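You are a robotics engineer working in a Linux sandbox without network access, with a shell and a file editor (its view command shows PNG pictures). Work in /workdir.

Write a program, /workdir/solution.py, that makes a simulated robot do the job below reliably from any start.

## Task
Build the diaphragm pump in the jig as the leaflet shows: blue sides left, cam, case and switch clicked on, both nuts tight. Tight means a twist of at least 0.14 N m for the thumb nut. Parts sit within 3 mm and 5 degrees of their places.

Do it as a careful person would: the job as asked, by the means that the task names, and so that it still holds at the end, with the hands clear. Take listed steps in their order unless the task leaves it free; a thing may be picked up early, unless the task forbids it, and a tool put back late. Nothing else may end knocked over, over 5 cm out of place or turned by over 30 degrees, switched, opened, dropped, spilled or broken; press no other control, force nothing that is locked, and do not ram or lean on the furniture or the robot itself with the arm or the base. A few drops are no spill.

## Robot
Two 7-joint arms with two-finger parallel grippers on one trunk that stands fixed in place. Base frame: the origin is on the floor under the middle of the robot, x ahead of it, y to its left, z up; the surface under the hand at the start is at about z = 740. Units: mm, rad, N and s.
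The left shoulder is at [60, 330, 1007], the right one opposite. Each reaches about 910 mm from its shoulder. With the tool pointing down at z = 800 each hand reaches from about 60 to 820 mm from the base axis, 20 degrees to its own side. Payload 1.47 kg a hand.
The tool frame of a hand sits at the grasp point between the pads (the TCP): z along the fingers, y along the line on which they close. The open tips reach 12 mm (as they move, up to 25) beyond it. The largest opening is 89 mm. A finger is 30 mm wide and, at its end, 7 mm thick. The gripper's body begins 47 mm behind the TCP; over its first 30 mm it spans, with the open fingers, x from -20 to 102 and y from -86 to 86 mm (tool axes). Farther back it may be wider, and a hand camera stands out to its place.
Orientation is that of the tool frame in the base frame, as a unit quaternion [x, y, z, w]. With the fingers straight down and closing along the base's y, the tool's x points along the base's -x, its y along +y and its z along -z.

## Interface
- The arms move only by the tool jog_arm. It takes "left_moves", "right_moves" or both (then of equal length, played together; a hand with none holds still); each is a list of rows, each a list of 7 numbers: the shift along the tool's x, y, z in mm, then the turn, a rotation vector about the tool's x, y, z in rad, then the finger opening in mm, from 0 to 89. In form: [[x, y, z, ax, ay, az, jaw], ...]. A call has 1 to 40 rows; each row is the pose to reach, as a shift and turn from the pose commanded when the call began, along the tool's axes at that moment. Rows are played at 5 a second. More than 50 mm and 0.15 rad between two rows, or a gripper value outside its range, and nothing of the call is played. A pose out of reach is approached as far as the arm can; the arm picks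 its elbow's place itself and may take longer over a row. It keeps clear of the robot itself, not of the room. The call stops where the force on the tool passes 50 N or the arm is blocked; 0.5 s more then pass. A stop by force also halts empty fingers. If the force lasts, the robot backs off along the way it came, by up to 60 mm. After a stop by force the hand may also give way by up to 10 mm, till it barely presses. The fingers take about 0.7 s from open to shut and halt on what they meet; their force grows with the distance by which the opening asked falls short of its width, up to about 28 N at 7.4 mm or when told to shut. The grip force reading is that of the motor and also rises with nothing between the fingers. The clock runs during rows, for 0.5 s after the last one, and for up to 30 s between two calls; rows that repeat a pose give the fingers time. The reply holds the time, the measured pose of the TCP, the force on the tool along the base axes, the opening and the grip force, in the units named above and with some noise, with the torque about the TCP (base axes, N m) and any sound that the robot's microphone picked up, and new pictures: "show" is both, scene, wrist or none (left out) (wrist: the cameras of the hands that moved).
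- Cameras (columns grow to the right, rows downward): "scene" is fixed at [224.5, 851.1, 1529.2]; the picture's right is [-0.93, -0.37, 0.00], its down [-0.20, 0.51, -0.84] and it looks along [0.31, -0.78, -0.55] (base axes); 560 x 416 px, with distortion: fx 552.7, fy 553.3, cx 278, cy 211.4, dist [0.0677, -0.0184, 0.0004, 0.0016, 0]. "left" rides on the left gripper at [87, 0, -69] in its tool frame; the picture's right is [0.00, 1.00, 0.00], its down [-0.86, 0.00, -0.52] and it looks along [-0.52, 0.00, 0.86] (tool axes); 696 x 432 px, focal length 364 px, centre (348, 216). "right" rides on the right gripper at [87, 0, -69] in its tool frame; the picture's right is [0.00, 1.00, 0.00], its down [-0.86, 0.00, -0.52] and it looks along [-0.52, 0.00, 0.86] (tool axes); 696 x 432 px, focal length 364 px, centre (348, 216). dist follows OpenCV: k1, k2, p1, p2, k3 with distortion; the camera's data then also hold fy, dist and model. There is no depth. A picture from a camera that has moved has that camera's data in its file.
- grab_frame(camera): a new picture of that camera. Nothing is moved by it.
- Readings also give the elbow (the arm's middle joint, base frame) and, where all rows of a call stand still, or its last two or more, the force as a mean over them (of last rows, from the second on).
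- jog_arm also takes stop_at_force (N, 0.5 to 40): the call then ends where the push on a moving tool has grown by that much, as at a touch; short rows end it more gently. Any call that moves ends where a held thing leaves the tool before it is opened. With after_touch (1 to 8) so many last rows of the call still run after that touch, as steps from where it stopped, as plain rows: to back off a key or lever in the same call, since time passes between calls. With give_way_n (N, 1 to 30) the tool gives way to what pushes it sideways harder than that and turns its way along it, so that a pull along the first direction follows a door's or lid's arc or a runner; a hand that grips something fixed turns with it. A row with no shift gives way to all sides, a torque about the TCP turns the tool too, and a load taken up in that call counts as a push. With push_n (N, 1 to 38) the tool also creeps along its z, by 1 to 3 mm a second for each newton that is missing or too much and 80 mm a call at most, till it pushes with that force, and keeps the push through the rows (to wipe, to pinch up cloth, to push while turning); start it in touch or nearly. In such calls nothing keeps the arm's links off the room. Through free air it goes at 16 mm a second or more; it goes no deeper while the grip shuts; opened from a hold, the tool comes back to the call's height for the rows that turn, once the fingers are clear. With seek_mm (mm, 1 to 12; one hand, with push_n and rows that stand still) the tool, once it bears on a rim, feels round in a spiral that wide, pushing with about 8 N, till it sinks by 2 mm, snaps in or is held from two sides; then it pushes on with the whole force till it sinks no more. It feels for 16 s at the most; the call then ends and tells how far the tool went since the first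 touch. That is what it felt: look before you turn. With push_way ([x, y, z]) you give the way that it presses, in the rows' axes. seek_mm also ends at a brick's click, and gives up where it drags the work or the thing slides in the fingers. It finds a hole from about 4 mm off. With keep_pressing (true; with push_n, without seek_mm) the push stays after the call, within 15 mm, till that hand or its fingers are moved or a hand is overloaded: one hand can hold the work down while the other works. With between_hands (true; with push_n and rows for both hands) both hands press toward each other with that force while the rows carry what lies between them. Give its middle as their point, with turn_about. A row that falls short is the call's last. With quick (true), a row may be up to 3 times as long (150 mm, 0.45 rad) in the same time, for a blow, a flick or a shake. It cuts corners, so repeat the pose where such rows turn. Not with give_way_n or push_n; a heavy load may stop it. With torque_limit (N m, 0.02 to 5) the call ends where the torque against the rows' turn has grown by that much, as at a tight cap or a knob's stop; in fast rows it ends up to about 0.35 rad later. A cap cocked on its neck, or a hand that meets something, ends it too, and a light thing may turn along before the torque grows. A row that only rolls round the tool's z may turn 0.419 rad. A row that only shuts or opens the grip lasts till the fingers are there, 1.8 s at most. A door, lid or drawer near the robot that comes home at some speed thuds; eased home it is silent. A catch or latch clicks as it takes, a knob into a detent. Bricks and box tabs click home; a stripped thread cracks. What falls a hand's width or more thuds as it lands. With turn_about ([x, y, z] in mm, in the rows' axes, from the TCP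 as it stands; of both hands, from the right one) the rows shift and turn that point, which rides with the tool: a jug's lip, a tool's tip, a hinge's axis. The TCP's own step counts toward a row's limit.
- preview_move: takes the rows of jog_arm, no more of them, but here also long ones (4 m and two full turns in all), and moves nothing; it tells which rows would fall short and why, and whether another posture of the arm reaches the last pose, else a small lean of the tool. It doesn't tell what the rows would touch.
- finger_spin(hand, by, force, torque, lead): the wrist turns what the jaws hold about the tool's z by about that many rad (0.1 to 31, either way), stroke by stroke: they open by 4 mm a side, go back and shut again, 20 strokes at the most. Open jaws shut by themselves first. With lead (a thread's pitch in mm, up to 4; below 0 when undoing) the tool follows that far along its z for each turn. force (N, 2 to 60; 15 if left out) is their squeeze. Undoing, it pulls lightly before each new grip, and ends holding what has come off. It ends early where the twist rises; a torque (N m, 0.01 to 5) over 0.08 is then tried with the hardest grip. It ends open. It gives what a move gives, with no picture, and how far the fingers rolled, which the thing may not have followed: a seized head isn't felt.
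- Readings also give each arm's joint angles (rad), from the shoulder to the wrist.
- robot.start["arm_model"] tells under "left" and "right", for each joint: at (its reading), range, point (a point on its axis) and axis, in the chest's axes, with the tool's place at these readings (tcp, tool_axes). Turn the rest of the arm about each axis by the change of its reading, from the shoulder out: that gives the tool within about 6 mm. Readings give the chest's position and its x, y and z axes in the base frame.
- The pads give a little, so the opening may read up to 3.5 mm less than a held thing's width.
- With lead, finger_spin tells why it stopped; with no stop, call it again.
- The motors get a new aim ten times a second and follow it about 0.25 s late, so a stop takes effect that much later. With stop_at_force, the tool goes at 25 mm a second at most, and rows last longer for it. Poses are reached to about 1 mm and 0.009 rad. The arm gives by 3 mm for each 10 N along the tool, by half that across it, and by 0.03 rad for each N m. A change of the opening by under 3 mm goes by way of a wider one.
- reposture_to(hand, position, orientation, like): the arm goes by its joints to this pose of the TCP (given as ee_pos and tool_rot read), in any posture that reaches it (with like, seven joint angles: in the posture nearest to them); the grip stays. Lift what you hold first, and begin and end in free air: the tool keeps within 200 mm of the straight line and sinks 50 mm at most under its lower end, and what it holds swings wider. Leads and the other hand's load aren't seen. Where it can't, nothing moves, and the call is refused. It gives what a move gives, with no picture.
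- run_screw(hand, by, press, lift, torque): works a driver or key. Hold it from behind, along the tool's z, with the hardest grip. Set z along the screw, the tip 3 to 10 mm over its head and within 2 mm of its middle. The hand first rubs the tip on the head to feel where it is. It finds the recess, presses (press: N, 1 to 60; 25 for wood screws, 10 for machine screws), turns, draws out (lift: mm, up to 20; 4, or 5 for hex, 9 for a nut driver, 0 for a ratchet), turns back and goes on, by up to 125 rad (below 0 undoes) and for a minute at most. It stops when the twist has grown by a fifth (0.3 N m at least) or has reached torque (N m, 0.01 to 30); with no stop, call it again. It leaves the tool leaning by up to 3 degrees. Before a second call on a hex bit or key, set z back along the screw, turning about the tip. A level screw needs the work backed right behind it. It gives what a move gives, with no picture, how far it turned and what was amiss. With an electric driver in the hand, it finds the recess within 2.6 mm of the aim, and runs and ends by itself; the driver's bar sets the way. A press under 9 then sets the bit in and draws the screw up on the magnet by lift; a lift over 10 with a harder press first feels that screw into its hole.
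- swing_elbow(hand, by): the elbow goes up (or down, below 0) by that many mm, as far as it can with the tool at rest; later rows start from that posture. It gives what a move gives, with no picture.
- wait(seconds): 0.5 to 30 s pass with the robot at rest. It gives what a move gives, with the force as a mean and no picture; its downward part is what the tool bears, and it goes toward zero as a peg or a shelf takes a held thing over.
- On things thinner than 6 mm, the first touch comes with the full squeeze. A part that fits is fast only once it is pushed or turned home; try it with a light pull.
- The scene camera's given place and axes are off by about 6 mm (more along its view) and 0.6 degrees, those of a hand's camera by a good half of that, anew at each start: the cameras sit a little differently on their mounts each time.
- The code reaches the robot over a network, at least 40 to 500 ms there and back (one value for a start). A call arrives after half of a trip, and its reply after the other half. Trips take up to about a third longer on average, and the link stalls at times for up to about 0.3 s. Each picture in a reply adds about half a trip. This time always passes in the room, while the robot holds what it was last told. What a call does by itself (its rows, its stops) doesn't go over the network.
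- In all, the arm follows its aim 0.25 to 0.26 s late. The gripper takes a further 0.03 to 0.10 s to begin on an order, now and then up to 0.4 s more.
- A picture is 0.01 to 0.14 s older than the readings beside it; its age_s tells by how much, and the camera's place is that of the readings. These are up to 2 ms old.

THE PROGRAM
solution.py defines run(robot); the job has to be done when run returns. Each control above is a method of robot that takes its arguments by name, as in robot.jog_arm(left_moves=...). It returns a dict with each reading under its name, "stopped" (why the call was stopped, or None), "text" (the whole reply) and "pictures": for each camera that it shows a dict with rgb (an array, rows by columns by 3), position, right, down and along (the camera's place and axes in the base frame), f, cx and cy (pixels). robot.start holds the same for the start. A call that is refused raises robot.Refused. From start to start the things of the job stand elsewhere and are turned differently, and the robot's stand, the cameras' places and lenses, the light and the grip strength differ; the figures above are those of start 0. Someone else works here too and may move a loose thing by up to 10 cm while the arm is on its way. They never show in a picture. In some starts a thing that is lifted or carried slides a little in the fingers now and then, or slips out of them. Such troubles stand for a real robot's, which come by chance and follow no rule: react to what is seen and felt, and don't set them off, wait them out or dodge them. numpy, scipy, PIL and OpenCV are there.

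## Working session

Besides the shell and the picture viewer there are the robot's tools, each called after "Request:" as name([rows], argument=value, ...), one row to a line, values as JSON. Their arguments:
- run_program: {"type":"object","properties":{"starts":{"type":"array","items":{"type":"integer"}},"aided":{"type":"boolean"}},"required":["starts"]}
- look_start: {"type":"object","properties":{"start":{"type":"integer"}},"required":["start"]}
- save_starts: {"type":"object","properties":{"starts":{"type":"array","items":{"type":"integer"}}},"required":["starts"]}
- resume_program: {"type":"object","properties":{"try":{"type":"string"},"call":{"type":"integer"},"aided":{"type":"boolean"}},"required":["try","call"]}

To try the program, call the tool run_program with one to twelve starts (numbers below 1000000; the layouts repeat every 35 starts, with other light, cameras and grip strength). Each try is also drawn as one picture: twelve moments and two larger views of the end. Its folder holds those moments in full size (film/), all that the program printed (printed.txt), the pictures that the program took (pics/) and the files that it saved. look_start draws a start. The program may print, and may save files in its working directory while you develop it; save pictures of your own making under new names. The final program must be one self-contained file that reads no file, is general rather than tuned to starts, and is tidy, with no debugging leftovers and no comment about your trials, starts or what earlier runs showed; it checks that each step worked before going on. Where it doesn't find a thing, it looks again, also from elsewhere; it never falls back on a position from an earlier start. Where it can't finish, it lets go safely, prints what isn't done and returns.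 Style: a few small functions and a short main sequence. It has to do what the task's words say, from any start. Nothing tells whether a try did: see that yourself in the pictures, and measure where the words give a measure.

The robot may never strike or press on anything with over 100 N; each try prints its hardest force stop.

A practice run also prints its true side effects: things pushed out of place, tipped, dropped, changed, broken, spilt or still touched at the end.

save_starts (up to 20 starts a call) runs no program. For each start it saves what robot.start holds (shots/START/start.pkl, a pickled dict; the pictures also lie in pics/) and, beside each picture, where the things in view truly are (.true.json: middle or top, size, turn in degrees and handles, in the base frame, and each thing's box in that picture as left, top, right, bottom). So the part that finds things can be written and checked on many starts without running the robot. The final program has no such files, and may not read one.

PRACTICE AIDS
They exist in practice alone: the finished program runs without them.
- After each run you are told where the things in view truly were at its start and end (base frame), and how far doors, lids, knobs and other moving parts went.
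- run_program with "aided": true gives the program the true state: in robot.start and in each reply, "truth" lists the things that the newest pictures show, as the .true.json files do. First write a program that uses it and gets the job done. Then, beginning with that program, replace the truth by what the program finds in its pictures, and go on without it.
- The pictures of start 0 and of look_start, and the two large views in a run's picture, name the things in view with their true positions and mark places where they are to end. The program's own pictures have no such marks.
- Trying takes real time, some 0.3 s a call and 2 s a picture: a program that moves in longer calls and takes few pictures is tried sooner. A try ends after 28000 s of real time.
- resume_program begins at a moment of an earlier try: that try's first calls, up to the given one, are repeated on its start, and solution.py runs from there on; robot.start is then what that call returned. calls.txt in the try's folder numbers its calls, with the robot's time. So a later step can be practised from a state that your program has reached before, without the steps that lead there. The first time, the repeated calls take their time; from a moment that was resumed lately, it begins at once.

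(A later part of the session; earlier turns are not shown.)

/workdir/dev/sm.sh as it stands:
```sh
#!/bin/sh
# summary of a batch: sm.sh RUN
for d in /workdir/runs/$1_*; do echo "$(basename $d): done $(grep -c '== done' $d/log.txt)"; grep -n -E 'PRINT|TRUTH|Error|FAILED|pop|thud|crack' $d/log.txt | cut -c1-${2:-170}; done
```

Request:
run_program(starts=[1,2,4,5,6,7,8,9,20,26,27,34], aided=true)

```text
start 1: the program ran to its end; ended at 1702 s after 511 calls; force stops 0; side effects: none; picture: runs/025_start1/film.png
truly, at the start (base frame, mm): large motor middle [547.0, 223.0, 772.0], turned -14.0 degrees; wobble plate middle [558.0, 125.0, 748.0], turned -67.0 degrees; diaphragm holder middle [442.0, 244.0, 747.0], turned -43.0 degrees; valve plate middle [675.0, -51.0, 746.0], turned 66.0 degrees; blue inlet valve middle [534.0, -4.0, 748.0], turned -40.0 degrees; red outlet valve middle [573.0, 178.0, 748.0], turned -1.0 degrees; pump head middle [790.0, 179.0, 751.0], turned -13.0 degrees; brass cam middle [695.0, 250.0, 745.0], turned -55.0 degrees; crank case middle [626.0, 309.0, 775.0], turned 76.0 degrees; thumb nut middle [468.0, 55.0, 747.0], turned 19.0 degrees; thumb nut middle [413.0, 66.0, 747.0], turned 9.0 degrees; pressure switch middle [592.0, -173.0, 753.0], turned 176.0 degrees; piped intake weight middle [707.0, 414.0, 757.0], turned 90.0 degrees; short intake tube middle [712.0, 465.0, 760.0]; piped bottle collar middle [743.0, 492.0, 770.0], turned -90.0 degrees; leaded lamp plate middle [767.0, 455.0, 770.0], turned -90.0 degrees
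truly, at the end (base frame, mm): large motor middle [660.0, 126.0, 778.0], turned -93.0 degrees; diaphragm holder middle [660.0, 125.0, 817.0], turned -92.0 degrees; valve plate middle [659.0, 126.0, 830.0], turned -93.0 degrees; pump head middle [660.0, 126.0, 847.0], turned -93.0 degrees; crank case middle [660.0, 126.0, 826.0], turned 87.0 degrees; thumb nut middle [678.0, 106.0, 859.0], turned -6.0 degrees; thumb nut middle [642.0, 145.0, 859.0], turned 5.0 degrees; pressure switch middle [592.0, -173.0, 753.0], turned 176.0 degrees; piped intake weight middle [707.0, 414.0, 757.0], turned 90.0 degrees; short intake tube middle [712.0, 465.0, 760.0]; piped bottle collar middle [743.0, 492.0, 770.0], turned -90.0 degrees; leaded lamp plate middle [767.0, 455.0, 770.0], turned -90.0 degrees; leaded battery cell middle [717.0, 588.0, 765.0], turned -180.0 degrees; pump clamp middle [545.0, 740.0, 752.0], turned -90.0 degrees; black cell wire middle [736.0, 567.0, 757.0]; short feed tube middle [769.0, 500.0, 773.0]
Trying again: the fingers missed the valve plate.
Trying again: the thumb nut does not get tight.
Stopped: there is no room to take hold of the thumb nut.

start 2: the program ran to its end; ended at 1180 s after 450 calls; force stops 0; side effects: none; picture: runs/025_start2/film.png
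truly, at the start (base frame, mm): large motor middle [531.0, 51.0, 772.0], turned -116.0 degrees; wobble plate middle [734.0, -161.0, 748.0], turned 77.0 degrees; diaphragm holder middle [522.0, -77.0, 747.0], turned 4.0 degrees; valve plate middle [776.0, 75.0, 746.0], turned 55.0 degrees; blue inlet valve middle [578.0, 224.0, 748.0], turned -12.0 degrees; red outlet valve middle [704.0, 117.0, 748.0], turned -135.0 degrees; pump head middle [734.0, -240.0, 751.0], turned 8.0 degrees; brass cam middle [754.0, -28.0, 745.0], turned 32.0 degrees; crank case middle [682.0, 188.0, 775.0], turned -111.0 degrees; thumb nut middle [496.0, -10.0, 747.0], turned 100.0 degrees; thumb nut middle [628.0, -81.0, 747.0], turned 80.0 degrees; pressure switch middle [584.0, -191.0, 753.0], turned -166.0 degrees
truly, at the end (base frame, mm): diaphragm holder middle [661.0, 26.0, 817.0], turned 88.0 degrees; valve plate middle [661.0, 26.0, 830.0], turned -92.0 degrees; pump head middle [660.0, 25.0, 847.0], turned -92.0 degrees; crank case middle [660.0, 26.0, 826.0], turned -92.0 degrees; thumb nut middle [679.0, 6.0, 859.0], turned 55.0 degrees; thumb nut middle [642.0, 45.0, 859.0], turned 34.0 degrees; short intake tube middle [712.0, 365.0, 760.0]; piped intake weight middle [707.0, 314.0, 757.0], turned 90.0 degrees; piped bottle collar middle [743.0, 392.0, 770.0], turned -90.0 degrees; leaded lamp plate middle [767.0, 355.0, 770.0], turned -90.0 degrees; short feed tube middle [769.0, 400.0, 773.0]; leaded pump middle [767.0, 448.0, 770.0], turned -90.0 degrees
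The pump is built.

start 4: the program ran to its end; ended at 1305 s after 495 calls; force stops 0; side effects: none; picture: runs/025_start4/film.png
truly, at the start (base frame, mm): large motor middle [452.0, 37.0, 772.0], turned -31.0 degrees; wobble plate middle [670.0, 119.0, 748.0], turned 158.0 degrees; diaphragm holder middle [353.0, 150.0, 747.0], turned 107.0 degrees; valve plate middle [670.0, -87.0, 746.0], turned 82.0 degrees; blue inlet valve middle [461.0, -76.0, 748.0], turned 64.0 degrees; red outlet valve middle [722.0, -211.0, 748.0], turned -149.0 degrees; pump head middle [368.0, -151.0, 751.0], turned -59.0 degrees; brass cam middle [709.0, 13.0, 745.0], turned 153.0 degrees; crank case middle [545.0, 139.0, 775.0], turned -76.0 degrees; thumb nut middle [529.0, 10.0, 747.0], turned -125.0 degrees; thumb nut middle [530.0, -93.0, 747.0], turned -16.0 degrees; pressure switch middle [635.0, -179.0, 753.0], turned -103.0 degrees; piped intake weight middle [657.0, 314.0, 757.0], turned 90.0 degrees; short intake tube middle [662.0, 365.0, 760.0]; leaded lamp plate middle [717.0, 355.0, 770.0], turned -90.0 degrees; piped bottle collar middle [693.0, 392.0, 770.0], turned -90.0 degrees
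truly, at the end (base frame, mm): diaphragm holder middle [610.0, 25.0, 817.0], turned 91.0 degrees; valve plate middle [610.0, 26.0, 830.0], turned -89.0 degrees; pump head middle [610.0, 26.0, 847.0], turned -89.0 degrees; crank case middle [610.0, 26.0, 826.0], turned -90.0 degrees; thumb nut middle [591.0, 45.0, 859.0], turned -133.0 degrees; thumb nut middle [629.0, 7.0, 859.0], turned -45.0 degrees; pressure switch middle [610.0, 26.0, 865.0], turned -81.0 degrees; short intake tube middle [662.0, 365.0, 760.0]; piped intake weight middle [657.0, 314.0, 757.0], turned 90.0 degrees; leaded battery cell middle [667.0, 488.0, 765.0], turned -180.0 degrees; piped bottle collar middle [693.0, 392.0, 770.0], turned -90.0 degrees; red cell wire middle [684.0, 472.0, 757.0]; black cell wire middle [686.0, 467.0, 757.0]; short feed tube middle [719.0, 400.0, 773.0]; leaded lamp plate middle [717.0, 355.0, 770.0], turned -90.0 degrees; leaded pump middle [717.0, 448.0, 770.0], turned -90.0 degrees
Trying again: the right hand was stopped on its way.
Trying again: the fingers missed the wobble plate.
The pump is built.

start 5: the program ran to its end; ended at 1150 s after 526 calls; force stops 0; side effects: none; picture: runs/025_start5/film.png
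truly, at the start (base frame, mm): large motor middle [461.0, 162.0, 772.0], turned -124.0 degrees; wobble plate middle [561.0, 79.0, 748.0], turned -167.0 degrees; diaphragm holder middle [368.0, 265.0, 747.0], turned 80.0 degrees; valve plate middle [633.0, -46.0, 746.0], turned 57.0 degrees; blue inlet valve middle [685.0, 151.0, 748.0], turned 118.0 degrees; red outlet valve middle [467.0, 68.0, 748.0], turned -120.0 degrees; pump head middle [607.0, -151.0, 751.0], turned 171.0 degrees; brass cam middle [636.0, 225.0, 745.0], turned 91.0 degrees; crank case middle [610.0, 292.0, 775.0], turned -147.0 degrees; thumb nut middle [402.0, 179.0, 747.0], turned 152.0 degrees; thumb nut middle [442.0, 13.0, 747.0], turned -178.0 degrees; pressure switch middle [553.0, -73.0, 753.0], turned -47.0 degrees; piped intake weight middle [657.0, 414.0, 757.0], turned 90.0 degrees
truly, at the end (base frame, mm): large motor middle [610.0, 125.0, 778.0], turned -91.0 degrees; diaphragm holder middle [610.0, 125.0, 817.0], turned 89.0 degrees; valve plate middle [610.0, 126.0, 830.0], turned -91.0 degrees; pump head middle [610.0, 126.0, 848.0], turned -91.0 degrees; crank case middle [610.0, 125.0, 826.0], turned -91.0 degrees; thumb nut middle [448.0, 176.0, 751.0], turned 67.0 degrees; thumb nut middle [592.0, 145.0, 859.0], turned 135.0 degrees; pressure switch middle [553.0, -73.0, 753.0], turned -47.0 degrees; piped intake weight middle [657.0, 414.0, 757.0], turned 90.0 degrees; short intake tube middle [662.0, 465.0, 760.0]; leaded lamp plate middle [717.0, 455.0, 770.0], turned -90.0 degrees
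Trying again: the right hand was stopped on its way.
Trying again: the left hand was stopped on its way.
Trying again: the fingers missed the thumb nut.
Trying again: the fingers missed the thumb nut.
Trying again: the fingers missed the thumb nut.
Stopped: the thumb nut is not where it seemed to be.

start 6: the program did not end by itself; ended at 124 s after 65 calls; force stops 0; side effects: none; picture: runs/025_start6/film.png
truly, at the start (base frame, mm): large motor middle [663.0, 64.0, 772.0], turned 108.0 degrees; wobble plate middle [649.0, -164.0, 748.0], turned -53.0 degrees; diaphragm holder middle [551.0, 155.0, 747.0], turned -101.0 degrees; valve plate middle [489.0, -8.0, 746.0], turned -127.0 degrees; blue inlet valve middle [698.0, 191.0, 748.0], turned 3.0 degrees; red outlet valve middle [723.0, -198.0, 748.0], turned 70.0 degrees; pump head middle [725.0, -68.0, 751.0], turned 77.0 degrees; brass cam middle [706.0, 125.0, 745.0], turned -66.0 degrees; crank case middle [635.0, 185.0, 775.0], turned 77.0 degrees; thumb nut middle [387.0, -35.0, 747.0], turned 133.0 degrees; thumb nut middle [517.0, -228.0, 747.0], turned 86.0 degrees; pressure switch middle [608.0, -244.0, 753.0], turned 80.0 degrees; piped intake weight middle [657.0, 264.0, 757.0], turned 90.0 degrees; short intake tube middle [662.0, 314.0, 760.0]; piped bottle collar middle [693.0, 342.0, 770.0], turned -90.0 degrees
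truly, at the end (base frame, mm): large motor middle [663.0, 64.0, 772.0], turned 108.0 degrees; wobble plate middle [649.0, -164.0, 748.0], turned -53.0 degrees; diaphragm holder middle [551.0, 155.0, 747.0], turned -101.0 degrees; valve plate middle [489.0, -8.0, 746.0], turned -127.0 degrees; blue inlet valve middle [698.0, 191.0, 748.0], turned 3.0 degrees; red outlet valve middle [723.0, -198.0, 748.0], turned 70.0 degrees; pump head middle [725.0, -68.0, 751.0], turned 77.0 degrees; brass cam middle [706.0, 125.0, 745.0], turned -66.0 degrees; crank case middle [635.0, 185.0, 775.0], turned 77.0 degrees; thumb nut middle [387.0, -35.0, 747.0], turned 133.0 degrees; thumb nut middle [517.0, -228.0, 747.0], turned 86.0 degrees; pressure switch middle [608.0, -244.0, 753.0], turned 80.0 degrees; pump leaflet middle [899.0, -25.0, 873.0], turned -90.0 degrees; piped intake weight middle [657.0, 264.0, 757.0], turned 90.0 degrees; leaded lamp plate middle [717.0, 305.0, 770.0], turned -90.0 degrees; short intake tube middle [662.0, 314.0, 760.0]

start 7: the program ran to its end; ended at 928 s after 493 calls; force stops 0; side effects: none; picture: runs/025_start7/film.png
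truly, at the start (base frame, mm): large motor middle [806.0, 84.0, 772.0], turned -48.0 degrees; wobble plate middle [686.0, 317.0, 748.0], turned -37.0 degrees; diaphragm holder middle [512.0, 248.0, 747.0], turned 36.0 degrees; valve plate middle [699.0, -58.0, 746.0], turned -126.0 degrees; blue inlet valve middle [668.0, 258.0, 748.0], turned 179.0 degrees; red outlet valve middle [631.0, -130.0, 748.0], turned -74.0 degrees; pump head middle [552.0, -82.0, 751.0], turned -71.0 degrees; brass cam middle [720.0, 237.0, 745.0], turned -82.0 degrees; crank case middle [779.0, 220.0, 775.0], turned 94.0 degrees; thumb nut middle [509.0, 115.0, 747.0], turned 138.0 degrees; thumb nut middle [452.0, 94.0, 747.0], turned 136.0 degrees; pressure switch middle [537.0, 6.0, 753.0], turned -152.0 degrees; piped intake weight middle [707.0, 414.0, 757.0], turned 90.0 degrees; short intake tube middle [712.0, 465.0, 760.0]; leaded lamp plate middle [767.0, 455.0, 770.0], turned -90.0 degrees; piped bottle collar middle [743.0, 492.0, 770.0], turned -90.0 degrees
truly, at the end (base frame, mm): large motor middle [660.0, 126.0, 778.0], turned -90.0 degrees; diaphragm holder middle [660.0, 126.0, 817.0], turned 90.0 degrees; valve plate middle [660.0, 126.0, 830.0], turned -90.0 degrees; blue inlet valve middle [659.0, 137.0, 838.0], turned 134.0 degrees; red outlet valve middle [581.0, 52.0, 747.0], turned 64.0 degrees; pump head middle [552.0, -82.0, 751.0], turned -71.0 degrees; crank case middle [660.0, 126.0, 826.0], turned 90.0 degrees; thumb nut middle [509.0, 115.0, 747.0], turned 138.0 degrees; thumb nut middle [452.0, 94.0, 747.0], turned 136.0 degrees; pressure switch middle [537.0, 6.0, 753.0], turned -152.0 degrees; piped intake weight middle [707.0, 414.0, 757.0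], turned 90.0 degrees; short intake tube middle [712.0, 465.0, 760.0]; piped bottle collar middle [743.0, 492.0, 770.0], turned -90.0 degrees; leaded lamp plate middle [767.0, 455.0, 770.0], turned -90.0 degrees; leaded battery cell middle [717.0, 588.0, 765.0], turned -180.0 degrees; pump clamp middle [545.0, 740.0, 752.0], turned -90.0 degrees
Trying again: the left hand was stopped on its way.
Trying again: the diaphragm holder slid in the fingers.
Trying again: the left hand was stopped on its way.
Stopped: the red outlet valve was not found.

start 8: the program ran to its end; ended at 1297 s after 450 calls; force stops 0; side effects: none; picture: runs/025_start8/film.png
truly, at the start (base frame, mm): large motor middle [762.0, 81.0, 772.0], turned 111.0 degrees; wobble plate middle [663.0, 241.0, 748.0], turned 165.0 degrees; diaphragm holder middle [536.0, 129.0, 747.0], turned -121.0 degrees; valve plate middle [708.0, -28.0, 746.0], turned 13.0 degrees; blue inlet valve middle [492.0, -62.0, 748.0], turned 53.0 degrees; red outlet valve middle [767.0, 1.0, 748.0], turned -18.0 degrees; pump head middle [696.0, -121.0, 751.0], turned -26.0 degrees; brass cam middle [747.0, 160.0, 745.0], turned -44.0 degrees; crank case middle [539.0, 302.0, 775.0], turned 150.0 degrees; thumb nut middle [618.0, -18.0, 747.0], turned 146.0 degrees; thumb nut middle [486.0, 30.0, 747.0], turned -162.0 degrees; pressure switch middle [545.0, -133.0, 753.0], turned 138.0 degrees; piped intake weight middle [707.0, 414.0, 757.0], turned 90.0 degrees; short intake tube middle [712.0, 465.0, 760.0]; leaded lamp plate middle [767.0, 455.0, 770.0], turned -90.0 degrees; piped bottle collar middle [743.0, 492.0, 770.0], turned -90.0 degrees
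truly, at the end (base frame, mm): large motor middle [660.0, 126.0, 778.0], turned 88.0 degrees; diaphragm holder middle [660.0, 126.0, 817.0], turned -92.0 degrees; valve plate middle [660.0, 126.0, 830.0], turned -92.0 degrees; pump head middle [660.0, 126.0, 847.0], turned -92.0 degrees; crank case middle [660.0, 126.0, 826.0], turned 88.0 degrees; thumb nut middle [678.0, 106.0, 859.0], turned 132.0 degrees; thumb nut middle [642.0, 145.0, 859.0], turned -169.0 degrees; pressure switch middle [660.0, 126.0, 865.0], turned -134.0 degrees; piped intake weight middle [707.0, 414.0, 757.0], turned 90.0 degrees; short intake tube middle [712.0, 465.0, 760.0]; piped bottle collar middle [743.0, 492.0, 770.0], turned -90.0 degrees; leaded lamp plate middle [767.0, 455.0, 770.0], turned -90.0 degrees; black cell wire middle [736.0, 567.0, 757.0]; short feed tube middle [769.0, 500.0, 773.0]
The pump is built.

start 9: the program ran to its end; ended at 1092 s after 432 calls; force stops 0; side effects: none; picture: runs/025_start9/film.png
truly, at the start (base frame, mm): large motor middle [613.0, 177.0, 772.0], turned -123.0 degrees; wobble plate middle [678.0, -15.0, 748.0], turned 162.0 degrees; diaphragm holder middle [477.0, 199.0, 747.0], turned -2.0 degrees; valve plate middle [430.0, 103.0, 746.0], turned 141.0 degrees; blue inlet valve middle [735.0, 72.0, 748.0], turned -127.0 degrees; red outlet valve middle [535.0, 116.0, 748.0], turned -33.0 degrees; pump head middle [705.0, -168.0, 751.0], turned 136.0 degrees; brass cam middle [717.0, 122.0, 745.0], turned -115.0 degrees; crank case middle [642.0, 249.0, 775.0], turned -2.0 degrees; thumb nut middle [554.0, -41.0, 747.0], turned -61.0 degrees; thumb nut middle [452.0, -66.0, 747.0], turned -168.0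 degrees; pressure switch middle [567.0, -131.0, 753.0], turned -4.0 degrees; piped intake weight middle [657.0, 364.0, 757.0], turned 90.0 degrees; short intake tube middle [662.0, 414.0, 760.0]
truly, at the end (base frame, mm): diaphragm holder middle [611.0, 75.0, 817.0], turned -90.0 degrees; valve plate middle [611.0, 75.0, 830.0], turned -90.0 degrees; pump head middle [611.0, 75.0, 847.0], turned -90.0 degrees; crank case middle [610.0, 75.0, 826.0], turned -91.0 degrees; thumb nut middle [629.0, 56.0, 859.0], turned -103.0 degrees; thumb nut middle [591.0, 94.0, 859.0], turned 148.0 degrees; pressure switch middle [611.0, 75.0, 865.0], turned 18.0 degrees; piped intake weight middle [657.0, 364.0, 757.0], turned 90.0 degrees; short intake tube middle [662.0, 414.0, 760.0]; piped bottle collar middle [693.0, 442.0, 770.0], turned -90.0 degrees; leaded battery cell middle [667.0, 538.0, 765.0], turned -180.0 degrees; pump clamp middle [495.0, 690.0, 752.0], turned -90.0 degrees; leaded lamp plate middle [717.0, 405.0, 770.0], turned -90.0 degrees; black cell wire middle [686.0, 517.0, 757.0]; red cell wire middle [684.0, 522.0, 757.0]; short feed tube middle [719.0, 450.0, 773.0]
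The pump is built.

start 20: the program ran to its end; ended at 1324 s after 597 calls; force stops 0; side effects: none; picture: runs/025_start20/film.png
truly, at the start (base frame, mm): large motor middle [448.0, 217.0, 772.0], turned -168.0 degrees; wobble plate middle [533.0, 206.0, 748.0], turned 12.0 degrees; diaphragm holder middle [614.0, 260.0, 747.0], turned 25.0 degrees; valve plate middle [766.0, -173.0, 746.0], turned 162.0 degrees; blue inlet valve middle [611.0, -41.0, 748.0], turned -76.0 degrees; red outlet valve middle [760.0, 28.0, 748.0], turned 134.0 degrees; pump head middle [511.0, 21.0, 751.0], turned -111.0 degrees; brass cam middle [778.0, 160.0, 745.0], turned -153.0 degrees; crank case middle [764.0, 269.0, 775.0], turned -163.0 degrees; thumb nut middle [573.0, 130.0, 747.0], turned -179.0 degrees; thumb nut middle [743.0, -54.0, 747.0], turned 75.0 degrees; pressure switch middle [522.0, -110.0, 753.0], turned -141.0 degrees
truly, at the end (base frame, mm): large motor middle [660.0, 76.0, 778.0], turned -89.0 degrees; diaphragm holder middle [660.0, 75.0, 817.0], turned 91.0 degrees; valve plate middle [661.0, 75.0, 830.0], turned -89.0 degrees; pump head middle [661.0, 75.0, 847.0], turned -89.0 degrees; crank case middle [660.0, 76.0, 826.0], turned 91.0 degrees; thumb nut middle [641.0, 94.0, 859.0], turned 164.0 degrees; thumb nut middle [679.0, 57.0, 859.0], turned 10.0 degrees; pressure switch middle [661.0, 75.0, 865.0], turned -50.0 degrees; piped intake weight middle [707.0, 364.0, 757.0], turned 90.0 degrees; short intake tube middle [712.0, 415.0, 760.0]; piped bottle collar middle [743.0, 442.0, 770.0], turned -90.0 degrees; red cell wire middle [734.0, 522.0, 757.0]; black cell wire middle [736.0, 517.0, 757.0]; leaded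 lamp plate middle [767.0, 405.0, 770.0], turned -90.0 degrees; short feed tube middle [769.0, 450.0, 773.0]
Trying again: the diaphragm holder slid in the fingers.
Trying again: the valve plate slid in the fingers.
Trying again: the left hand was stopped on its way.
The pump is built.

start 26: the program ran to its end; ended at 1390 s after 509 calls; force stops 0; side effects: none; picture: runs/025_start26/film.png
truly, at the start (base frame, mm): large motor middle [823.0, 340.0, 772.0], turned 179.0 degrees; wobble plate middle [541.0, 152.0, 748.0], turned -165.0 degrees; diaphragm holder middle [464.0, 142.0, 747.0], turned -75.0 degrees; valve plate middle [617.0, -51.0, 746.0], turned 32.0 degrees; blue inlet valve middle [578.0, 90.0, 748.0], turned -93.0 degrees; red outlet valve middle [746.0, 175.0, 748.0], turned -16.0 degrees; pump head middle [513.0, 4.0, 751.0], turned -16.0 degrees; brass cam middle [728.0, 237.0, 745.0], turned -166.0 degrees; crank case middle [591.0, 276.0, 775.0], turned -117.0 degrees; thumb nut middle [712.0, -20.0, 747.0], turned 21.0 degrees; thumb nut middle [744.0, 72.0, 747.0], turned 95.0 degrees; pressure switch middle [631.0, -131.0, 753.0], turned -97.0 degrees
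truly, at the end (base frame, mm): large motor middle [660.0, 126.0, 778.0], turned 89.0 degrees; diaphragm holder middle [660.0, 125.0, 817.0], turned -90.0 degrees; valve plate middle [660.0, 125.0, 830.0], turned -90.0 degrees; pump head middle [660.0, 125.0, 847.0], turned -90.0 degrees; crank case middle [660.0, 126.0, 826.0], turned -90.0 degrees; thumb nut middle [641.0, 145.0, 859.0], turned -2.0 degrees; thumb nut middle [679.0, 107.0, 859.0], turned 32.0 degrees; pressure switch middle [660.0, 125.0, 865.0], turned 14.0 degrees; piped intake weight middle [707.0, 414.0, 757.0], turned 90.0 degrees; short intake tube middle [712.0, 465.0, 760.0]; piped bottle collar middle [743.0, 492.0, 770.0], turned -90.0 degrees; pump clamp middle [545.0, 740.0, 752.0], turned -90.0 degrees; leaded lamp plate middle [767.0, 455.0, 770.0], turned -90.0 degrees; leaded battery cell middle [717.0, 588.0, 765.0], turned -180.0 degrees; black cell wire middle [736.0, 567.0, 757.0]; short feed tube middle [769.0, 500.0, 773.0]
Trying again: the fingers missed the blue inlet valve.
The pump is built.

start 27: the program ran to its end; ended at 1123 s after 422 calls; force stops 0; side effects: none; picture: runs/025_start27/film.png
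truly, at the start (base frame, mm): large motor middle [645.0, 150.0, 772.0], turned -133.0 degrees; wobble plate middle [773.0, 230.0, 748.0], turned -166.0 degrees; diaphragm holder middle [496.0, 73.0, 747.0], turned -7.0 degrees; valve plate middle [646.0, -101.0, 746.0], turned -76.0 degrees; blue inlet valve middle [464.0, 153.0, 748.0], turned 6.0 degrees; red outlet valve middle [537.0, -203.0, 748.0], turned 169.0 degrees; pump head middle [718.0, 56.0, 751.0], turned -64.0 degrees; brass cam middle [732.0, 178.0, 745.0], turned 76.0 degrees; crank case middle [665.0, 233.0, 775.0], turned 140.0 degrees; thumb nut middle [506.0, -82.0, 747.0], turned -8.0 degrees; thumb nut middle [550.0, -117.0, 747.0], turned 84.0 degrees; pressure switch middle [505.0, -126.0, 753.0], turned 19.0 degrees; piped intake weight middle [657.0, 314.0, 757.0], turned 90.0 degrees; short intake tube middle [662.0, 365.0, 760.0]; piped bottle collar middle [693.0, 392.0, 770.0], turned -90.0 degrees; leaded lamp plate middle [717.0, 355.0, 770.0], turned -90.0 degrees
truly, at the end (base frame, mm): diaphragm holder middle [609.0, 25.0, 817.0], turned -92.0 degrees; valve plate middle [609.0, 25.0, 830.0], turned -92.0 degrees; pump head middle [609.0, 25.0, 847.0], turned -92.0 degrees; crank case middle [610.0, 25.0, 826.0], turned 88.0 degrees; thumb nut middle [628.0, 5.0, 859.0], turned -43.0 degrees; thumb nut middle [592.0, 44.0, 859.0], turned 40.0 degrees; pressure switch middle [609.0, 25.0, 865.0], turned 28.0 degrees; short intake tube middle [662.0, 365.0, 760.0]; piped intake weight middle [657.0, 314.0, 757.0], turned 90.0 degrees; leaded battery cell middle [667.0, 488.0, 765.0], turned -180.0 degrees; piped bottle collar middle [693.0, 392.0, 770.0], turned -90.0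 degrees; red cell wire middle [684.0, 472.0, 757.0]; black cell wire middle [686.0, 467.0, 757.0]; short feed tube middle [719.0, 400.0, 773.0]; leaded lamp plate middle [717.0, 355.0, 770.0], turned -90.0 degrees; leaded pump middle [717.0, 448.0, 770.0], turned -90.0 degrees
The pump is built.

start 34: the program ran to its end; ended at 437 s after 186 calls; force stops 0; side effects: none; picture: runs/025_start34/film.png
truly, at the start (base frame, mm): large motor middle [732.0, -69.0, 772.0], turned 17.0 degrees; wobble plate middle [526.0, 244.0, 748.0], turned 52.0 degrees; diaphragm holder middle [756.0, 160.0, 747.0], turned 153.0 degrees; valve plate middle [588.0, -10.0, 746.0], turned -71.0 degrees; blue inlet valve middle [811.0, -93.0, 748.0], turned 119.0 degrees; red outlet valve middle [633.0, -100.0, 748.0], turned -5.0 degrees; pump head middle [496.0, -96.0, 751.0], turned -6.0 degrees; brass cam middle [686.0, 240.0, 745.0], turned -54.0 degrees; crank case middle [782.0, 321.0, 775.0], turned 37.0 degrees; thumb nut middle [578.0, 67.0, 747.0], turned -105.0 degrees; thumb nut middle [477.0, 57.0, 747.0], turned 13.0 degrees; pressure switch middle [655.0, -49.0, 753.0], turned 135.0 degrees; piped intake weight middle [707.0, 414.0, 757.0], turned 90.0 degrees
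truly, at the end (base frame, mm): large motor middle [566.0, 153.0, 758.0], turned 105.0 degrees; wobble plate middle [526.0, 244.0, 748.0], turned 52.0 degrees; diaphragm holder middle [756.0, 160.0, 747.0], turned 153.0 degrees; valve plate middle [588.0, -10.0, 746.0], turned -71.0 degrees; blue inlet valve middle [811.0, -93.0, 748.0], turned 119.0 degrees; red outlet valve middle [633.0, -100.0, 748.0], turned -5.0 degrees; pump head middle [496.0, -96.0, 751.0], turned -6.0 degrees; brass cam middle [686.0, 240.0, 745.0], turned -54.0 degrees; crank case middle [782.0, 321.0, 775.0], turned 37.0 degrees; thumb nut middle [578.0, 67.0, 747.0], turned -105.0 degrees; thumb nut middle [477.0, 57.0, 747.0], turned 13.0 degrees; pressure switch middle [655.0, -49.0, 753.0], turned 135.0 degrees; piped intake weight middle [707.0, 414.0, 757.0], turned 90.0 degrees; short intake tube middle [712.0, 465.0, 760.0]; leaded lamp plate middle [767.0, 455.0, 770.0], turned -90.0 degrees
Trying again: the left hand was stopped on its way.
Stopped: there is no room to take hold of the motor.
```

```bash
cd /workdir; sh dev/sm.sh 025 330; tail -20 runs/025_start6/log.txt | cut -c1-250; cat runs/025_start6/printed.txt; tail -3 runs/025_start6/calls.txt
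```

```text
025_start1: done 10
135:PRINT Trying again: the fingers missed the valve plate.
264:PRINT Trying again: the thumb nut does not get tight.
284:PRINT Stopped: there is no room to take hold of the thumb nut.
025_start2: done 12
282:PRINT The pump is built.
025_start20: done 12
136:PRINT Trying again: the diaphragm holder slid in the fingers.
165:PRINT Trying again: the valve plate slid in the fingers.
346:   #529 t1059 jog_arm left {} pos [672.7  57.9 908.4] F [ 0.4  0.4 -0.1] T [ 0.02  0.01 -0.03] w 10.0 g 0.0 | heard: thud stopped in row 16 (left hand): the held thing left the tool
347:TRAVEL FAILED left goal [680.24  56.84 897.94] roll 1.210565153863452 tilt 0.004831028616327866 at [672.7  57.9 908.4] 1.220908382287352 0.003997752562138922 joints [0.182, 0.323, 0.459, 2.309, -0.271, 0.553, -1.499] -> [0.197, 0.81, 0.391, 1.077, -0.293, 1.302, -1.785] [299.7, 265.8, 1174.8] | left joints allow a turn about
348:PRINT Trying again: the left hand was stopped on its way.
390:PRINT The pump is built.
025_start26: done 12
156:PRINT Trying again: the fingers missed the blue inlet valve.
304:PRINT The pump is built.
025_start27: done 12
263:PRINT The pump is built.
025_start34: done 0
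51:TRAVEL FAILED left goal [660.05 125.7  830.14] roll 1.8999640642491795 tilt 0.005298313859148263 at [595.3 132.6 835.4] 1.6399704738652932 0.0039999946665488844 joints [-0.89, 1.566, 1.66, 2.166, -1.52, 1.637, -1.066] -> [-0.627, 1.47, 1.677, 1.679, -1.459, 1.669, -0.791] [328.4, 461.3, 1039.3] | left joints allow a turn abou
52:PRINT Trying again: the left hand was stopped on its way.
53:   TRUTH {'name': 'large motor', 'centre': [566.0, 153.0, 758.0], 'size': [35.0, 30.0, 64.0], 'yaw': 105.0, 'tilt': 90, 'foot_top_z': [735.0, 781.0]}
84:PRINT Stopped: there is no room to take hold of the motor.
025_start4: done 12
38:TRAVEL FAILED right goal [610.06  23.98 829.99] roll 2.1359257849235234 tilt 0.005336109169400213 at [480.2  34.3 877.9] 1.4294594587942338 0.005655513109233936 joints [-0.342, 1.475, 1.592, 1.862, -1.475, 1.56, -1.098] -> [-0.311, 1.36, 1.7, 1.719, -1.347, 1.66, -0.993] [345.8, -368.0, 1075.8] | right joints allow a turn abo
39:PRINT Trying again: the right hand was stopped on its way.
111:PRINT Trying again: the fingers missed the wobble plate.
304:PRINT The pump is built.
025_start5: done 10
196:TRAVEL FAILED right goal [356.83 -78.78 780.01] roll 1.9969220118045494 tilt 0.009159807982912322 at [407.2 -96.3 804.5] 2.0021224090884795 0.0121620431612049 joints [-0.735, 1.55, 1.567, 1.737, -1.553, 1.564, -0.412] -> [-0.826, 1.529, 1.679, 2.314, -1.473, 1.611, -0.239] [295.4, -506.4, 1025.5] | right joints allow a turn 
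197:PRINT Trying again: the right hand was stopped on its way.
247:TRAVEL FAILED left goal [629.24 106.35 898.44] roll 1.1381253181124529 tilt 0.0012833742915007783 at [402.7 178.4 910.3] 1.5883647834934957 0.005657693536266901 joints [0.091, 0.096, 0.314, 2.601, -0.072, 0.45, -1.499] -> [0.108, -0.26, 0.3, 2.473, 0.094, 0.915, -1.628] [32.4, 315.6, 1302.4] | left joints allow a turn about 
248:PRINT Trying again: the left hand was stopped on its way.
249:   TRUTH {'name': 'thumb nut', 'centre': [441.0, 178.0, 751.0], 'size': [22.0, 22.0, 14.0], 'yaw': 47.0, 'tilt': 90, 'foot_top_z': [738.0, 764.0]}
256:   TRUTH {'name': 'thumb nut', 'centre': [443.0, 173.0, 751.0], 'size': [22.0, 22.0, 14.0], 'yaw': 67.0, 'tilt': 90, 'foot_top_z': [738.0, 764.0]}
259:PRINT Trying again: the fingers missed the thumb nut.
283:PRINT Trying again: the fingers missed the thumb nut.
293:   TRUTH {'name': 'thumb nut', 'centre': [447.0, 175.0, 751.0], 'size': [22.0, 22.0, 14.0], 'yaw': 68.0, 'tilt': 90, 'foot_top_z': [736.0, 766.0]}
296:PRINT Trying again: the fingers missed the thumb nut.
323:PRINT Stopped: the thumb nut is not where it seemed to be.
025_start6: done 0
025_start7: done 7
38:TRAVEL FAILED left goal [439.13   8.78 814.38] roll 2.570757870328727 tilt 0.45247781577176693 at [528.2  26.7 882.9] 2.5771783194229045 0.44990275103333965 joints [-0.26, 1.653, 1.67, 0.918, -1.604, 1.15, -0.211] -> [-0.77, 1.587, 1.749, 2.075, -1.569, 1.292, 0.176] [308.5, 497.0, 1010.5] | left joints allow a turn about the
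39:PRINT Trying again: the left hand was stopped on its way.
166:PRINT Trying again: the diaphragm holder slid in the fingers.
253:   #394 t729 jog_arm left {} pos [650.3 108.6 904.3] F [ 0.3  0.1 -0.7] T [-0.02  0.   -0.02] w 1.1 g 0.0 | heard: thud stopped in row 16 (left hand): the held thing left the tool
254:TRAVEL FAILED left goal [650.85 107.25 875.35] roll 1.065217447245634 tilt 0.004569375063593359 at [650.3 108.6 904.3] 1.0638822530602492 0.008490032877314658 joints [-0.237, 0.721, 1.025, 2.073, -0.846, 0.845, -1.141] -> [-0.291, 0.869, 1.03, 1.339, -0.73, 1.333, -1.7] [303.3, 356.2, 1173.6] | left joints allow a turn about
255:PRINT Trying again: the left hand was stopped on its way.
256:   TRUTH {'name': 'red outlet valve', 'centre': [581.0, 52.0, 747.0], 'size': [14.0, 14.0, 16.0], 'yaw': 64.0, 'tilt': 90, 'foot_top_z': [737.0, 757.0]}
287:PRINT Stopped: the red outlet valve was not found.
025_start8: done 12
291:PRINT The pump is built.
025_start9: done 12
281:PRINT The pump is built.
   view 1 left call 5
   view 2 left call 8
   view 3 left call 12
   view 4 left call 15
   view 5 left call 18
   view 6 left call 21
   view 7 left call 24
   view 8 right call 28
   view 9 right call 31
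   view 10 right call 35
   view 11 right call 38
   view 12 right call 41
   view 13 right call 44
   view 14 right call 47
   view 15 right call 50
   view 16 right call 53
   view 17 right call 56
   view 18 right call 59
   view 19 right call 62
   view 20 right call 65
63 122.4 s jog_arm
64 123.4 s wait
65 123.5 s grab_frame
```

```bash
cd /workdir && dmesg 2>/dev/null | tail -5; cat /sys/fs/cgroup/memory.events 2>/dev/null; cat /sys/fs/cgroup/memory.peak 2>/dev/null; sed -n '240,284p' runs/025_start1/log.txt | grep -v '  view' | cut -c1-420
```

```text
[392] inspect [ 0.67  0.06 -0.89 -0.18 -0.33  0.22] 0.56
[392] pump [-0.19 -0.21 -0.68  0.18  0.19 -3.28] 0.46
== done thumb nut, cpu 2
== saved step10 at call 392
[392] plan thumb nut left [467.73  54.91  -0.59] roll 1.58 lean 0.0 cost 0.61 goal False
[395] hover [ 0.38 -0.06 -0.   -0.    0.    0.  ] [0.73, 0.67]
   #396 t1092 jog_arm left {'stop_at_force': 6} pos [468.4  54.5 786.7] F [-0.5  0.  -0.3] T [ 0.03 -0.02 -0.01] w 35.1 g 0.1 | 
   #397 t1094 jog_arm left {'stop_at_force': 6} pos [467.8  55.6 773.3] F [-0.9 -0.4 -0.4] T [0.03 0.01 0.03] w 35.1 g 0.1 | 
[402] taken [-0.64 -0.5  -0.01  0.    0.   -0.  ] 0.59 21.8
[405] carried 0 0.94 21.8
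   #410 t1113 jog_arm left {'stop_at_force': 4} pos [679.  105.7 889.2] F [-0.5 -0.3  0.6] T [-0.04 -0.02  0.  ] w 21.8 g 26.5 | stopped in row 4 (left hand): the force on the tool changed by as much as was asked; the commanded pose now lies on the row's line, as far along as the tool got
[410] gap [ 0.18 -1.13  4.99 -0.    0.    0.  ] []
[410] gap [ 0.18 -1.13  4.99 -0.    0.    0.  ] []
   #411 t1161 finger_spin left {'by': 13, 'lead': 0.8, 'torque': 0.26} pos [677.6 105.9 887.7] F [-0.6  0.  -0.2] T [ 0.01 -0.04  0.02] w 32.7 g 0.0 | fingers rolled: 13.003 strokes: 6
   #416 t1214 finger_spin left {'by': 13, 'lead': 0.8, 'torque': 0.26} pos [677.8 105.8 887. ] F [-0.3 -0.1  0.5] T [-0.01  0.02  0.01] w 32.4 g 0.1 | fingers rolled: 13.003 strokes: 5
   #422 t1269 finger_spin left {'by': 13, 'lead': 0.8, 'torque': 0.26} pos [678.2 106.6 885.7] F [1.  0.5 0.2] T [0. 0. 0.] w 32.7 g 0.0 | fingers rolled: 13.003 strokes: 5
   #428 t1330 finger_spin left {'by': 13, 'lead': 0.8, 'torque': 0.26} pos [677.9 105.9 887. ] F [ 0.  -0.9 -0.2] T [0.02 0.01 0.01] w 33.6 g 0.1 | fingers rolled: 13.003 strokes: 5
   #431 t1398 finger_spin left {'by': 13, 'lead': 0.8, 'torque': 0.26} pos [678.5 106.4 887.4] F [ 0.4 -0.6  0.3] T [0.03 0.02 0.  ] w 32.6 g 0.0 | fingers rolled: 13.003 strokes: 6
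   #437 t1475 finger_spin left {'by': 13, 'lead': 0.8, 'torque': 0.26} pos [677.9 105.5 887.2] F [-0.7  0.1 -0.1] T [-0.04  0.06  0.01] w 33.5 g 0.0 | fingers rolled: 11.257 strokes: 7
   #443 t1537 finger_spin left {'by': 13, 'lead': 0.8, 'torque': 0.26} pos [678.  106.4 887.7] F [ 0.5 -0.6 -0.3] T [ 0.01  0.03 -0.02] w 32.9 g 0.1 | fingers rolled: 13.003 strokes: 6
PRINT Trying again: the thumb nut does not get tight.
PRINT Stopped: there is no room to take hold of the thumb nut.
```

```bash
cd /workdir && for s in 1 4 26; do echo S$s; grep -B8 -A3 'missed' runs/025_start$s/log.txt | grep -v '  view' | cut -c1-200; done; for s in 20 7; do echo S$s; grep -B3 'slid in' runs/025_start$s/log.txt | grep -v '  view' | cut -c1-200; done; grep -h carried runs/025*/log.txt | awk '{print $3, $4}' | sort -k2 -n | head -20 | tr '\n' ';'; echo; grep -h carried runs/025*/log.txt | awk '{print $3}' | sort -n | uniq -c | tr '\n' ';'
```

```text
S1
   #218 t484 jog_arm right {'stop_at_force': 3} pos [440.4 -53.8 766.5] F [0.5 0.2 0.4] T [ 0.02 -0.03  0.  ] w 51.8 g 25.9 | stopped in row 6 (right hand): the force on the tool changed by as much as
[220] plan valve plate left [439.91 -54.76   2.92] roll 0.57 lean 0.0 cost 0.97 goal False
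[224] hover [ 0.59 -0.87 -0.03  0.   -0.   -0.  ] [0.89, 0.88]
   #225 t505 jog_arm left {'stop_at_force': 6} pos [440.5 -53.6 778. ] F [-0.4 -0.3  0. ] T [0.   0.01 0.01] w 64.5 g 0.0 | 
   #226 t507 jog_arm left {'stop_at_force': 6} pos [440.6 -54.3 765.5] F [-0.1  0.6  0.2] T [ 0.   -0.01 -0.01] w 64.5 g 0.0 | 
[231] taken [ 0.  0.  0.  0.  0. -0.] 0.0 40.4
PRINT Trying again: the fingers missed the valve plate.
[234] plan valve plate left [439.52 -53.79   2.92] roll 0.57 lean 0.0 cost 0.97 goal False
[237] hover [ 0.  0.  0.  0.  0. -0.] [0.0]
S4
== saved step3 at call 191
[191] plan wobble plate left [670.86 118.71  -1.18] roll 1.51 lean 0.0 cost 0.78 goal False
[194] hover [-0.24 -0.71 -0.   -0.   -0.    0.  ] [0.54, 0.67]
   #195 t445 jog_arm left {'stop_at_force': 6} pos [670.9 119.5 791.5] F [ 0.3  0.7 -0.3] T [-0.01 -0.04  0.  ] w 47.0 g 0.1 | 
   #196 t447 jog_arm left {'stop_at_force': 6} pos [670.4 118.3 774. ] F [ 0.8 -0.7  1.2] T [0.02 0.02 0.  ] w 47.0 g 0.1 | 
[199] taken [-0.  0.  0.  0.  0.  0.] 0.0 21.2
PRINT Trying again: the fingers missed the wobble plate.
[202] plan wobble plate left [670.11 118.66  -1.18] roll 1.51 lean 0.0 cost 0.77 goal False
[205] hover [-0.  0.  0.  0.  0.  0.] [0.0]
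S26
== saved step6 at call 255
[255] plan blue inlet valve left [578.3   90.38   0.2 ] roll 1.31 lean 0.0 cost 0.55 goal False
[258] hover [-0.01 -0.16  0.01  0.   -0.   -0.  ] [0.83, 0.83]
   #259 t576 jog_arm left {'stop_at_force': 6} pos [583.2  98.5 788.5] F [ 0.4 -0.1  0.2] T [0.02 0.   0.  ] w 27.1 g 0.0 | 
   #260 t578 jog_arm left {'stop_at_force': 6} pos [585.3  98.  773.9] F [0.2 0.2 0.1] T [ 0.   -0.03  0.01] w 27.1 g 0.0 | 
[266] taken [-0.  0.  0.  0.  0.  0.] 0.0 1.2
PRINT Trying again: the fingers missed the blue inlet valve.
[269] plan blue inlet valve left [578.32  90.22   0.2 ] roll 1.31 lean 0.0 cost 0.55 goal False
[272] hover [-0.  0.  0.  0.  0.  0.] [0.0]
S20
[226] gap [-0.84 -0.21  7.37  0.   -0.    0.  ] []
[229] carried -17 0.52 51.7
PRINT Trying again: the diaphragm holder slid in the fingers.
--
[270] taken [-0.04  0.48  0.44  0.01  0.    0.  ] 0.84 51.9
[273] carried -9 0.65 51.9
PRINT Trying again: the valve plate slid in the fingers.
S7
[271] taken [-0.67  0.13  0.36  0.01 -0.    0.  ] 0.94 51.9
[274] carried -4 0.81 51.9
PRINT Trying again: the diaphragm holder slid in the fingers.
-17 0.52;0 0.57;0 0.58;0 0.6;0 0.62;0 0.63;-9 0.65;0 0.68;0 0.69;0 0.7;0 0.7;0 0.7;0 0.71;0 0.71;0 0.71;0 0.72;0 0.72;0 0.73;0 0.73;0 0.73;
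      1 -17;      1 -9;      1 -4;    157 0;
```

```bash
cd /workdir && for d in runs/025_start*; do echo $d; grep -h finger_spin $d/log.txt | sed -e "s/{.*}//; s/F \[.*T /T /; s/fingers rolled//; s/stopped: the twist at the wrist rose to the torque asked for/TIGHT/" | awk '{printf "%s | ", $0} /TIGHT/{print ""}' | sed -e 's/ \+/ /g; s/finger_spin //g; s/T \[[^]]*\]//g; s/#[0-9]* //g; s/w [0-9.]* g [0-9.]* |//g' ; done | cut -c1-330
```

```text
runs/025_start1
 t833 left pos [641.8 146.5 887.2]   : 13.003 strokes: 6 | t886 left pos [641.4 144.8 885.3]   : 13.003 strokes: 6 | t938 left pos [641.6 145.5 885.5]   : 13.003 strokes: 5 | t1000 left pos [641.8 144.6 888.4]   : 13.003 strokes: 5 | t1066 left pos [641.5 145.4 887.8]   : 6.353 strokes: 7 TIGHT | 
 t1161 left pos [677.6 105.9 887.7]   : 13.003 strokes: 6 | t1214 left pos [677.8 105.8 887. ]   : 13.003 strokes: 5 | t1269 left pos [678.2 106.6 885.7]   : 13.003 strokes: 5 | t1330 left pos [677.9 105.9 887. ]   : 13.003 strokes: 5 | t1398 left pos [678.5 106.4 887.4]   : 13.003 strokes: 6 | t1475 left pos [677.9 105.5 887.2]
 t767 left pos [641.7 44.2 887.9]   : 13.003 strokes: 5 | t826 left pos [642.3 45.3 885.9]   : 13.003 strokes: 6 | t879 left pos [641.7 45.2 884.5]   : 13.003 strokes: 6 | t895 left pos [642.2 44.1 887.4]   : 0.681 strokes: 2 TIGHT | 
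 t983 left pos [678.6 6.4 886.7]   : 13.003 strokes: 5 | t1045 left pos [678.9 5.4 885.7]   : 13.003 strokes: 6 | t1114 left pos [677.7 7. 886.6]   : 12.776 strokes: 8 TIGHT | 
runs/025_start20
 t870 left pos [639.1 94.9 885.7]   : 13.003 strokes: 5 | t920 left pos [640.6 94.7 885.2]   : 13.003 strokes: 5 | t984 left pos [641.9 94.9 885.9]   : 11.903 strokes: 7 TIGHT | 
 t1143 left pos [678.7 57.6 888.6]   : 13.003 strokes: 5 | t1196 left pos [678.3 57.1 885.5]   : 13.003 strokes: 5 | t1261 left pos [678.3 56.3 886.4]   : 11.886 strokes: 7 TIGHT | 
runs/025_start26
 t881 left pos [640.9 144.6 887.7]   : 13.003 strokes: 5 | t936 left pos [639.9 143.2 886. ]   : 13.003 strokes: 5 | t1013 left pos [639.4 144.7 888. ]   : 12.741 strokes: 8 TIGHT | 
 t1150 left pos [678.4 106. 887.9]   : 13.003 strokes: 5 | t1204 left pos [678.2 106.5 886.1]   : 13.003 strokes: 5 | t1263 left pos [678.8 106.7 886.1]   : 11.886 strokes: 6 TIGHT | 
runs/025_start27
 t744 left pos [592.2 44.9 886.1]   : 13.003 strokes: 5 | t796 left pos [591.3 46. 885.3]   : 13.003 strokes: 5 | t859 left pos [592.3 45.2 885.5]   : 12.531 strokes: 6 TIGHT | 
 t944 right pos [627. 4.7 887.4]   : 13.003 strokes: 5 | t998 right pos [628.3 3.8 885. ]   : 13.003 strokes: 5 | t1056 right pos [627.6 4.9 887.9]   : 12.671 strokes: 6 TIGHT | 
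runs/025_start34
runs/025_start4
 t902 left pos [592. 46.4 888.1]   : 13.003 strokes: 5 | t956 left pos [591.6 44.5 885.2]   : 13.003 strokes: 5 | t1025 left pos [592.4 45. 885.4]   : 12.06 strokes: 7 TIGHT | 
 t1117 right pos [627.2 5.3 888. ]   : 13.003 strokes: 5 | t1172 right pos [627.2 5.8 885.7]   : 13.003 strokes: 5 | t1239 right pos [627.2 6. 886.2]   : 12.217 strokes: 7 TIGHT | 
runs/025_start5
 t715 left pos [591.4 144.3 885.6]   : 13.003 strokes: 5 | t767 left pos [591. 145.2 885.1]   : 13.003 strokes: 5 | t829 left pos [590.9 144.7 885.9]   : 13.003 strokes: 6 | t861 left pos [591.8 145.4 887.6]   : 5.812 strokes: 4 TIGHT | 
runs/025_start6
runs/025_start7
runs/025_start8
 t834 left pos [640.6 144. 887.1]   : 13.003 strokes: 5 | t884 left pos [642. 144.9 885.5]   : 13.003 strokes: 5 | t943 left pos [642. 144.4 885.8]   : 12.217 strokes: 6 TIGHT | 
 t1034 left pos [678.2 104.9 887.1]   : 13.003 strokes: 5 | t1082 left pos [677.2 106.1 885.9]   : 13.003 strokes: 5 | t1141 left pos [678.6 106. 886.2]   : 13.003 strokes: 6 | t1202 left pos [678.3 105.7 886.2]   : 13.003 strokes: 6 | t1235 left pos [678.1 106. 887.1]   : 2.88 strokes: 4 TIGHT | 
runs/025_start9
 t667 left pos [591.7 94.9 887.5]   : 13.003 strokes: 5 | t717 left pos [591.1 94.7 884.4]   : 13.003 strokes: 5 | t784 left pos [591.3 93.9 885.8]   : 12.06 strokes: 7 TIGHT | 
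 t900 left pos [629.6 56.2 887. ]   : 13.003 strokes: 5 | t950 left pos [627.9 55.4 886.4]   : 13.003 strokes: 5 | t1010 left pos [629.8 57.8 886.6]   : 13.003 strokes: 6 | t1031 left pos [629.8 55.7 887.5]   : 1.03 strokes: 2 TIGHT | 
```

```bash
cd /workdir && grep -h "gap" runs/025*/log.txt | wc -l; for d in runs/025_start*; do awk -v d=$d '/plan /{p=$3" "$4} /stop_at_force.: 4/{n[p]++} END{printf "%s: ", d; for(k in n) if (n[k]>(k~/thumb/?2:1)) printf "%s=%d; ",k,n[k]; print ""}' $d/log.txt; done; grep -h '] pump' runs/025*/log.txt | tr -d '[]' | awk '{print $8}' | sort -n | awk '{a[NR]=$1} END{print a[1],a[2],a[5],a[int(NR/2)],a[NR-5],a[NR-1],a[NR]}'; ls runs/025_start1/film; grep '] pump' runs/025_start1/log.txt
```

```text
295
runs/025_start1: 
runs/025_start2: 
runs/025_start20: crank case=2; diaphragm holder=2; pump head=4; thumb nut=6; 
runs/025_start26: 
runs/025_start27: 
runs/025_start34: 
runs/025_start4: valve plate=4; 
runs/025_start5: motor left=3; 
runs/025_start6: 
runs/025_start7: motor left=2; wobble plate=3; 
runs/025_start8: 
runs/025_start9: thumb nut=6; 
-3.95 -3.28 -1.01 -0.07 0.93 1.08 1.17
00_0s.png
01_49s.png
02_92s.png
03_142s.png
04_228s.png
05_321s.png
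06_500s.png
07_696s.png
08_938s.png
09_1161s.png
10_1475s.png
11_1702s.png
[154] pump [-0.11  0.59 -0.75  0.48  0.41  0.25] 0.77
[179] pump [-0.02  0.15 -1.07  0.41  0.41  0.01] 0.64
[205] pump [ 0.72 -0.46 -0.44  0.17  0.75  0.49] 0.77
[262] pump [-0.62  0.81 -0.41  0.14  0.64  0.05] 0.78
[282] pump [ 0.08  0.06 -0.17  0.4  -0.05 -0.07] 0.69
[305] pump [-0.56 -0.17 -0.35  0.47  0.21 -0.81] 0.62
[346] pump [ 1.1  -0.48 -0.52  0.1   0.18  0.3 ] 0.57
[392] pump [-0.19 -0.21 -0.68  0.18  0.19 -3.28] 0.46
```

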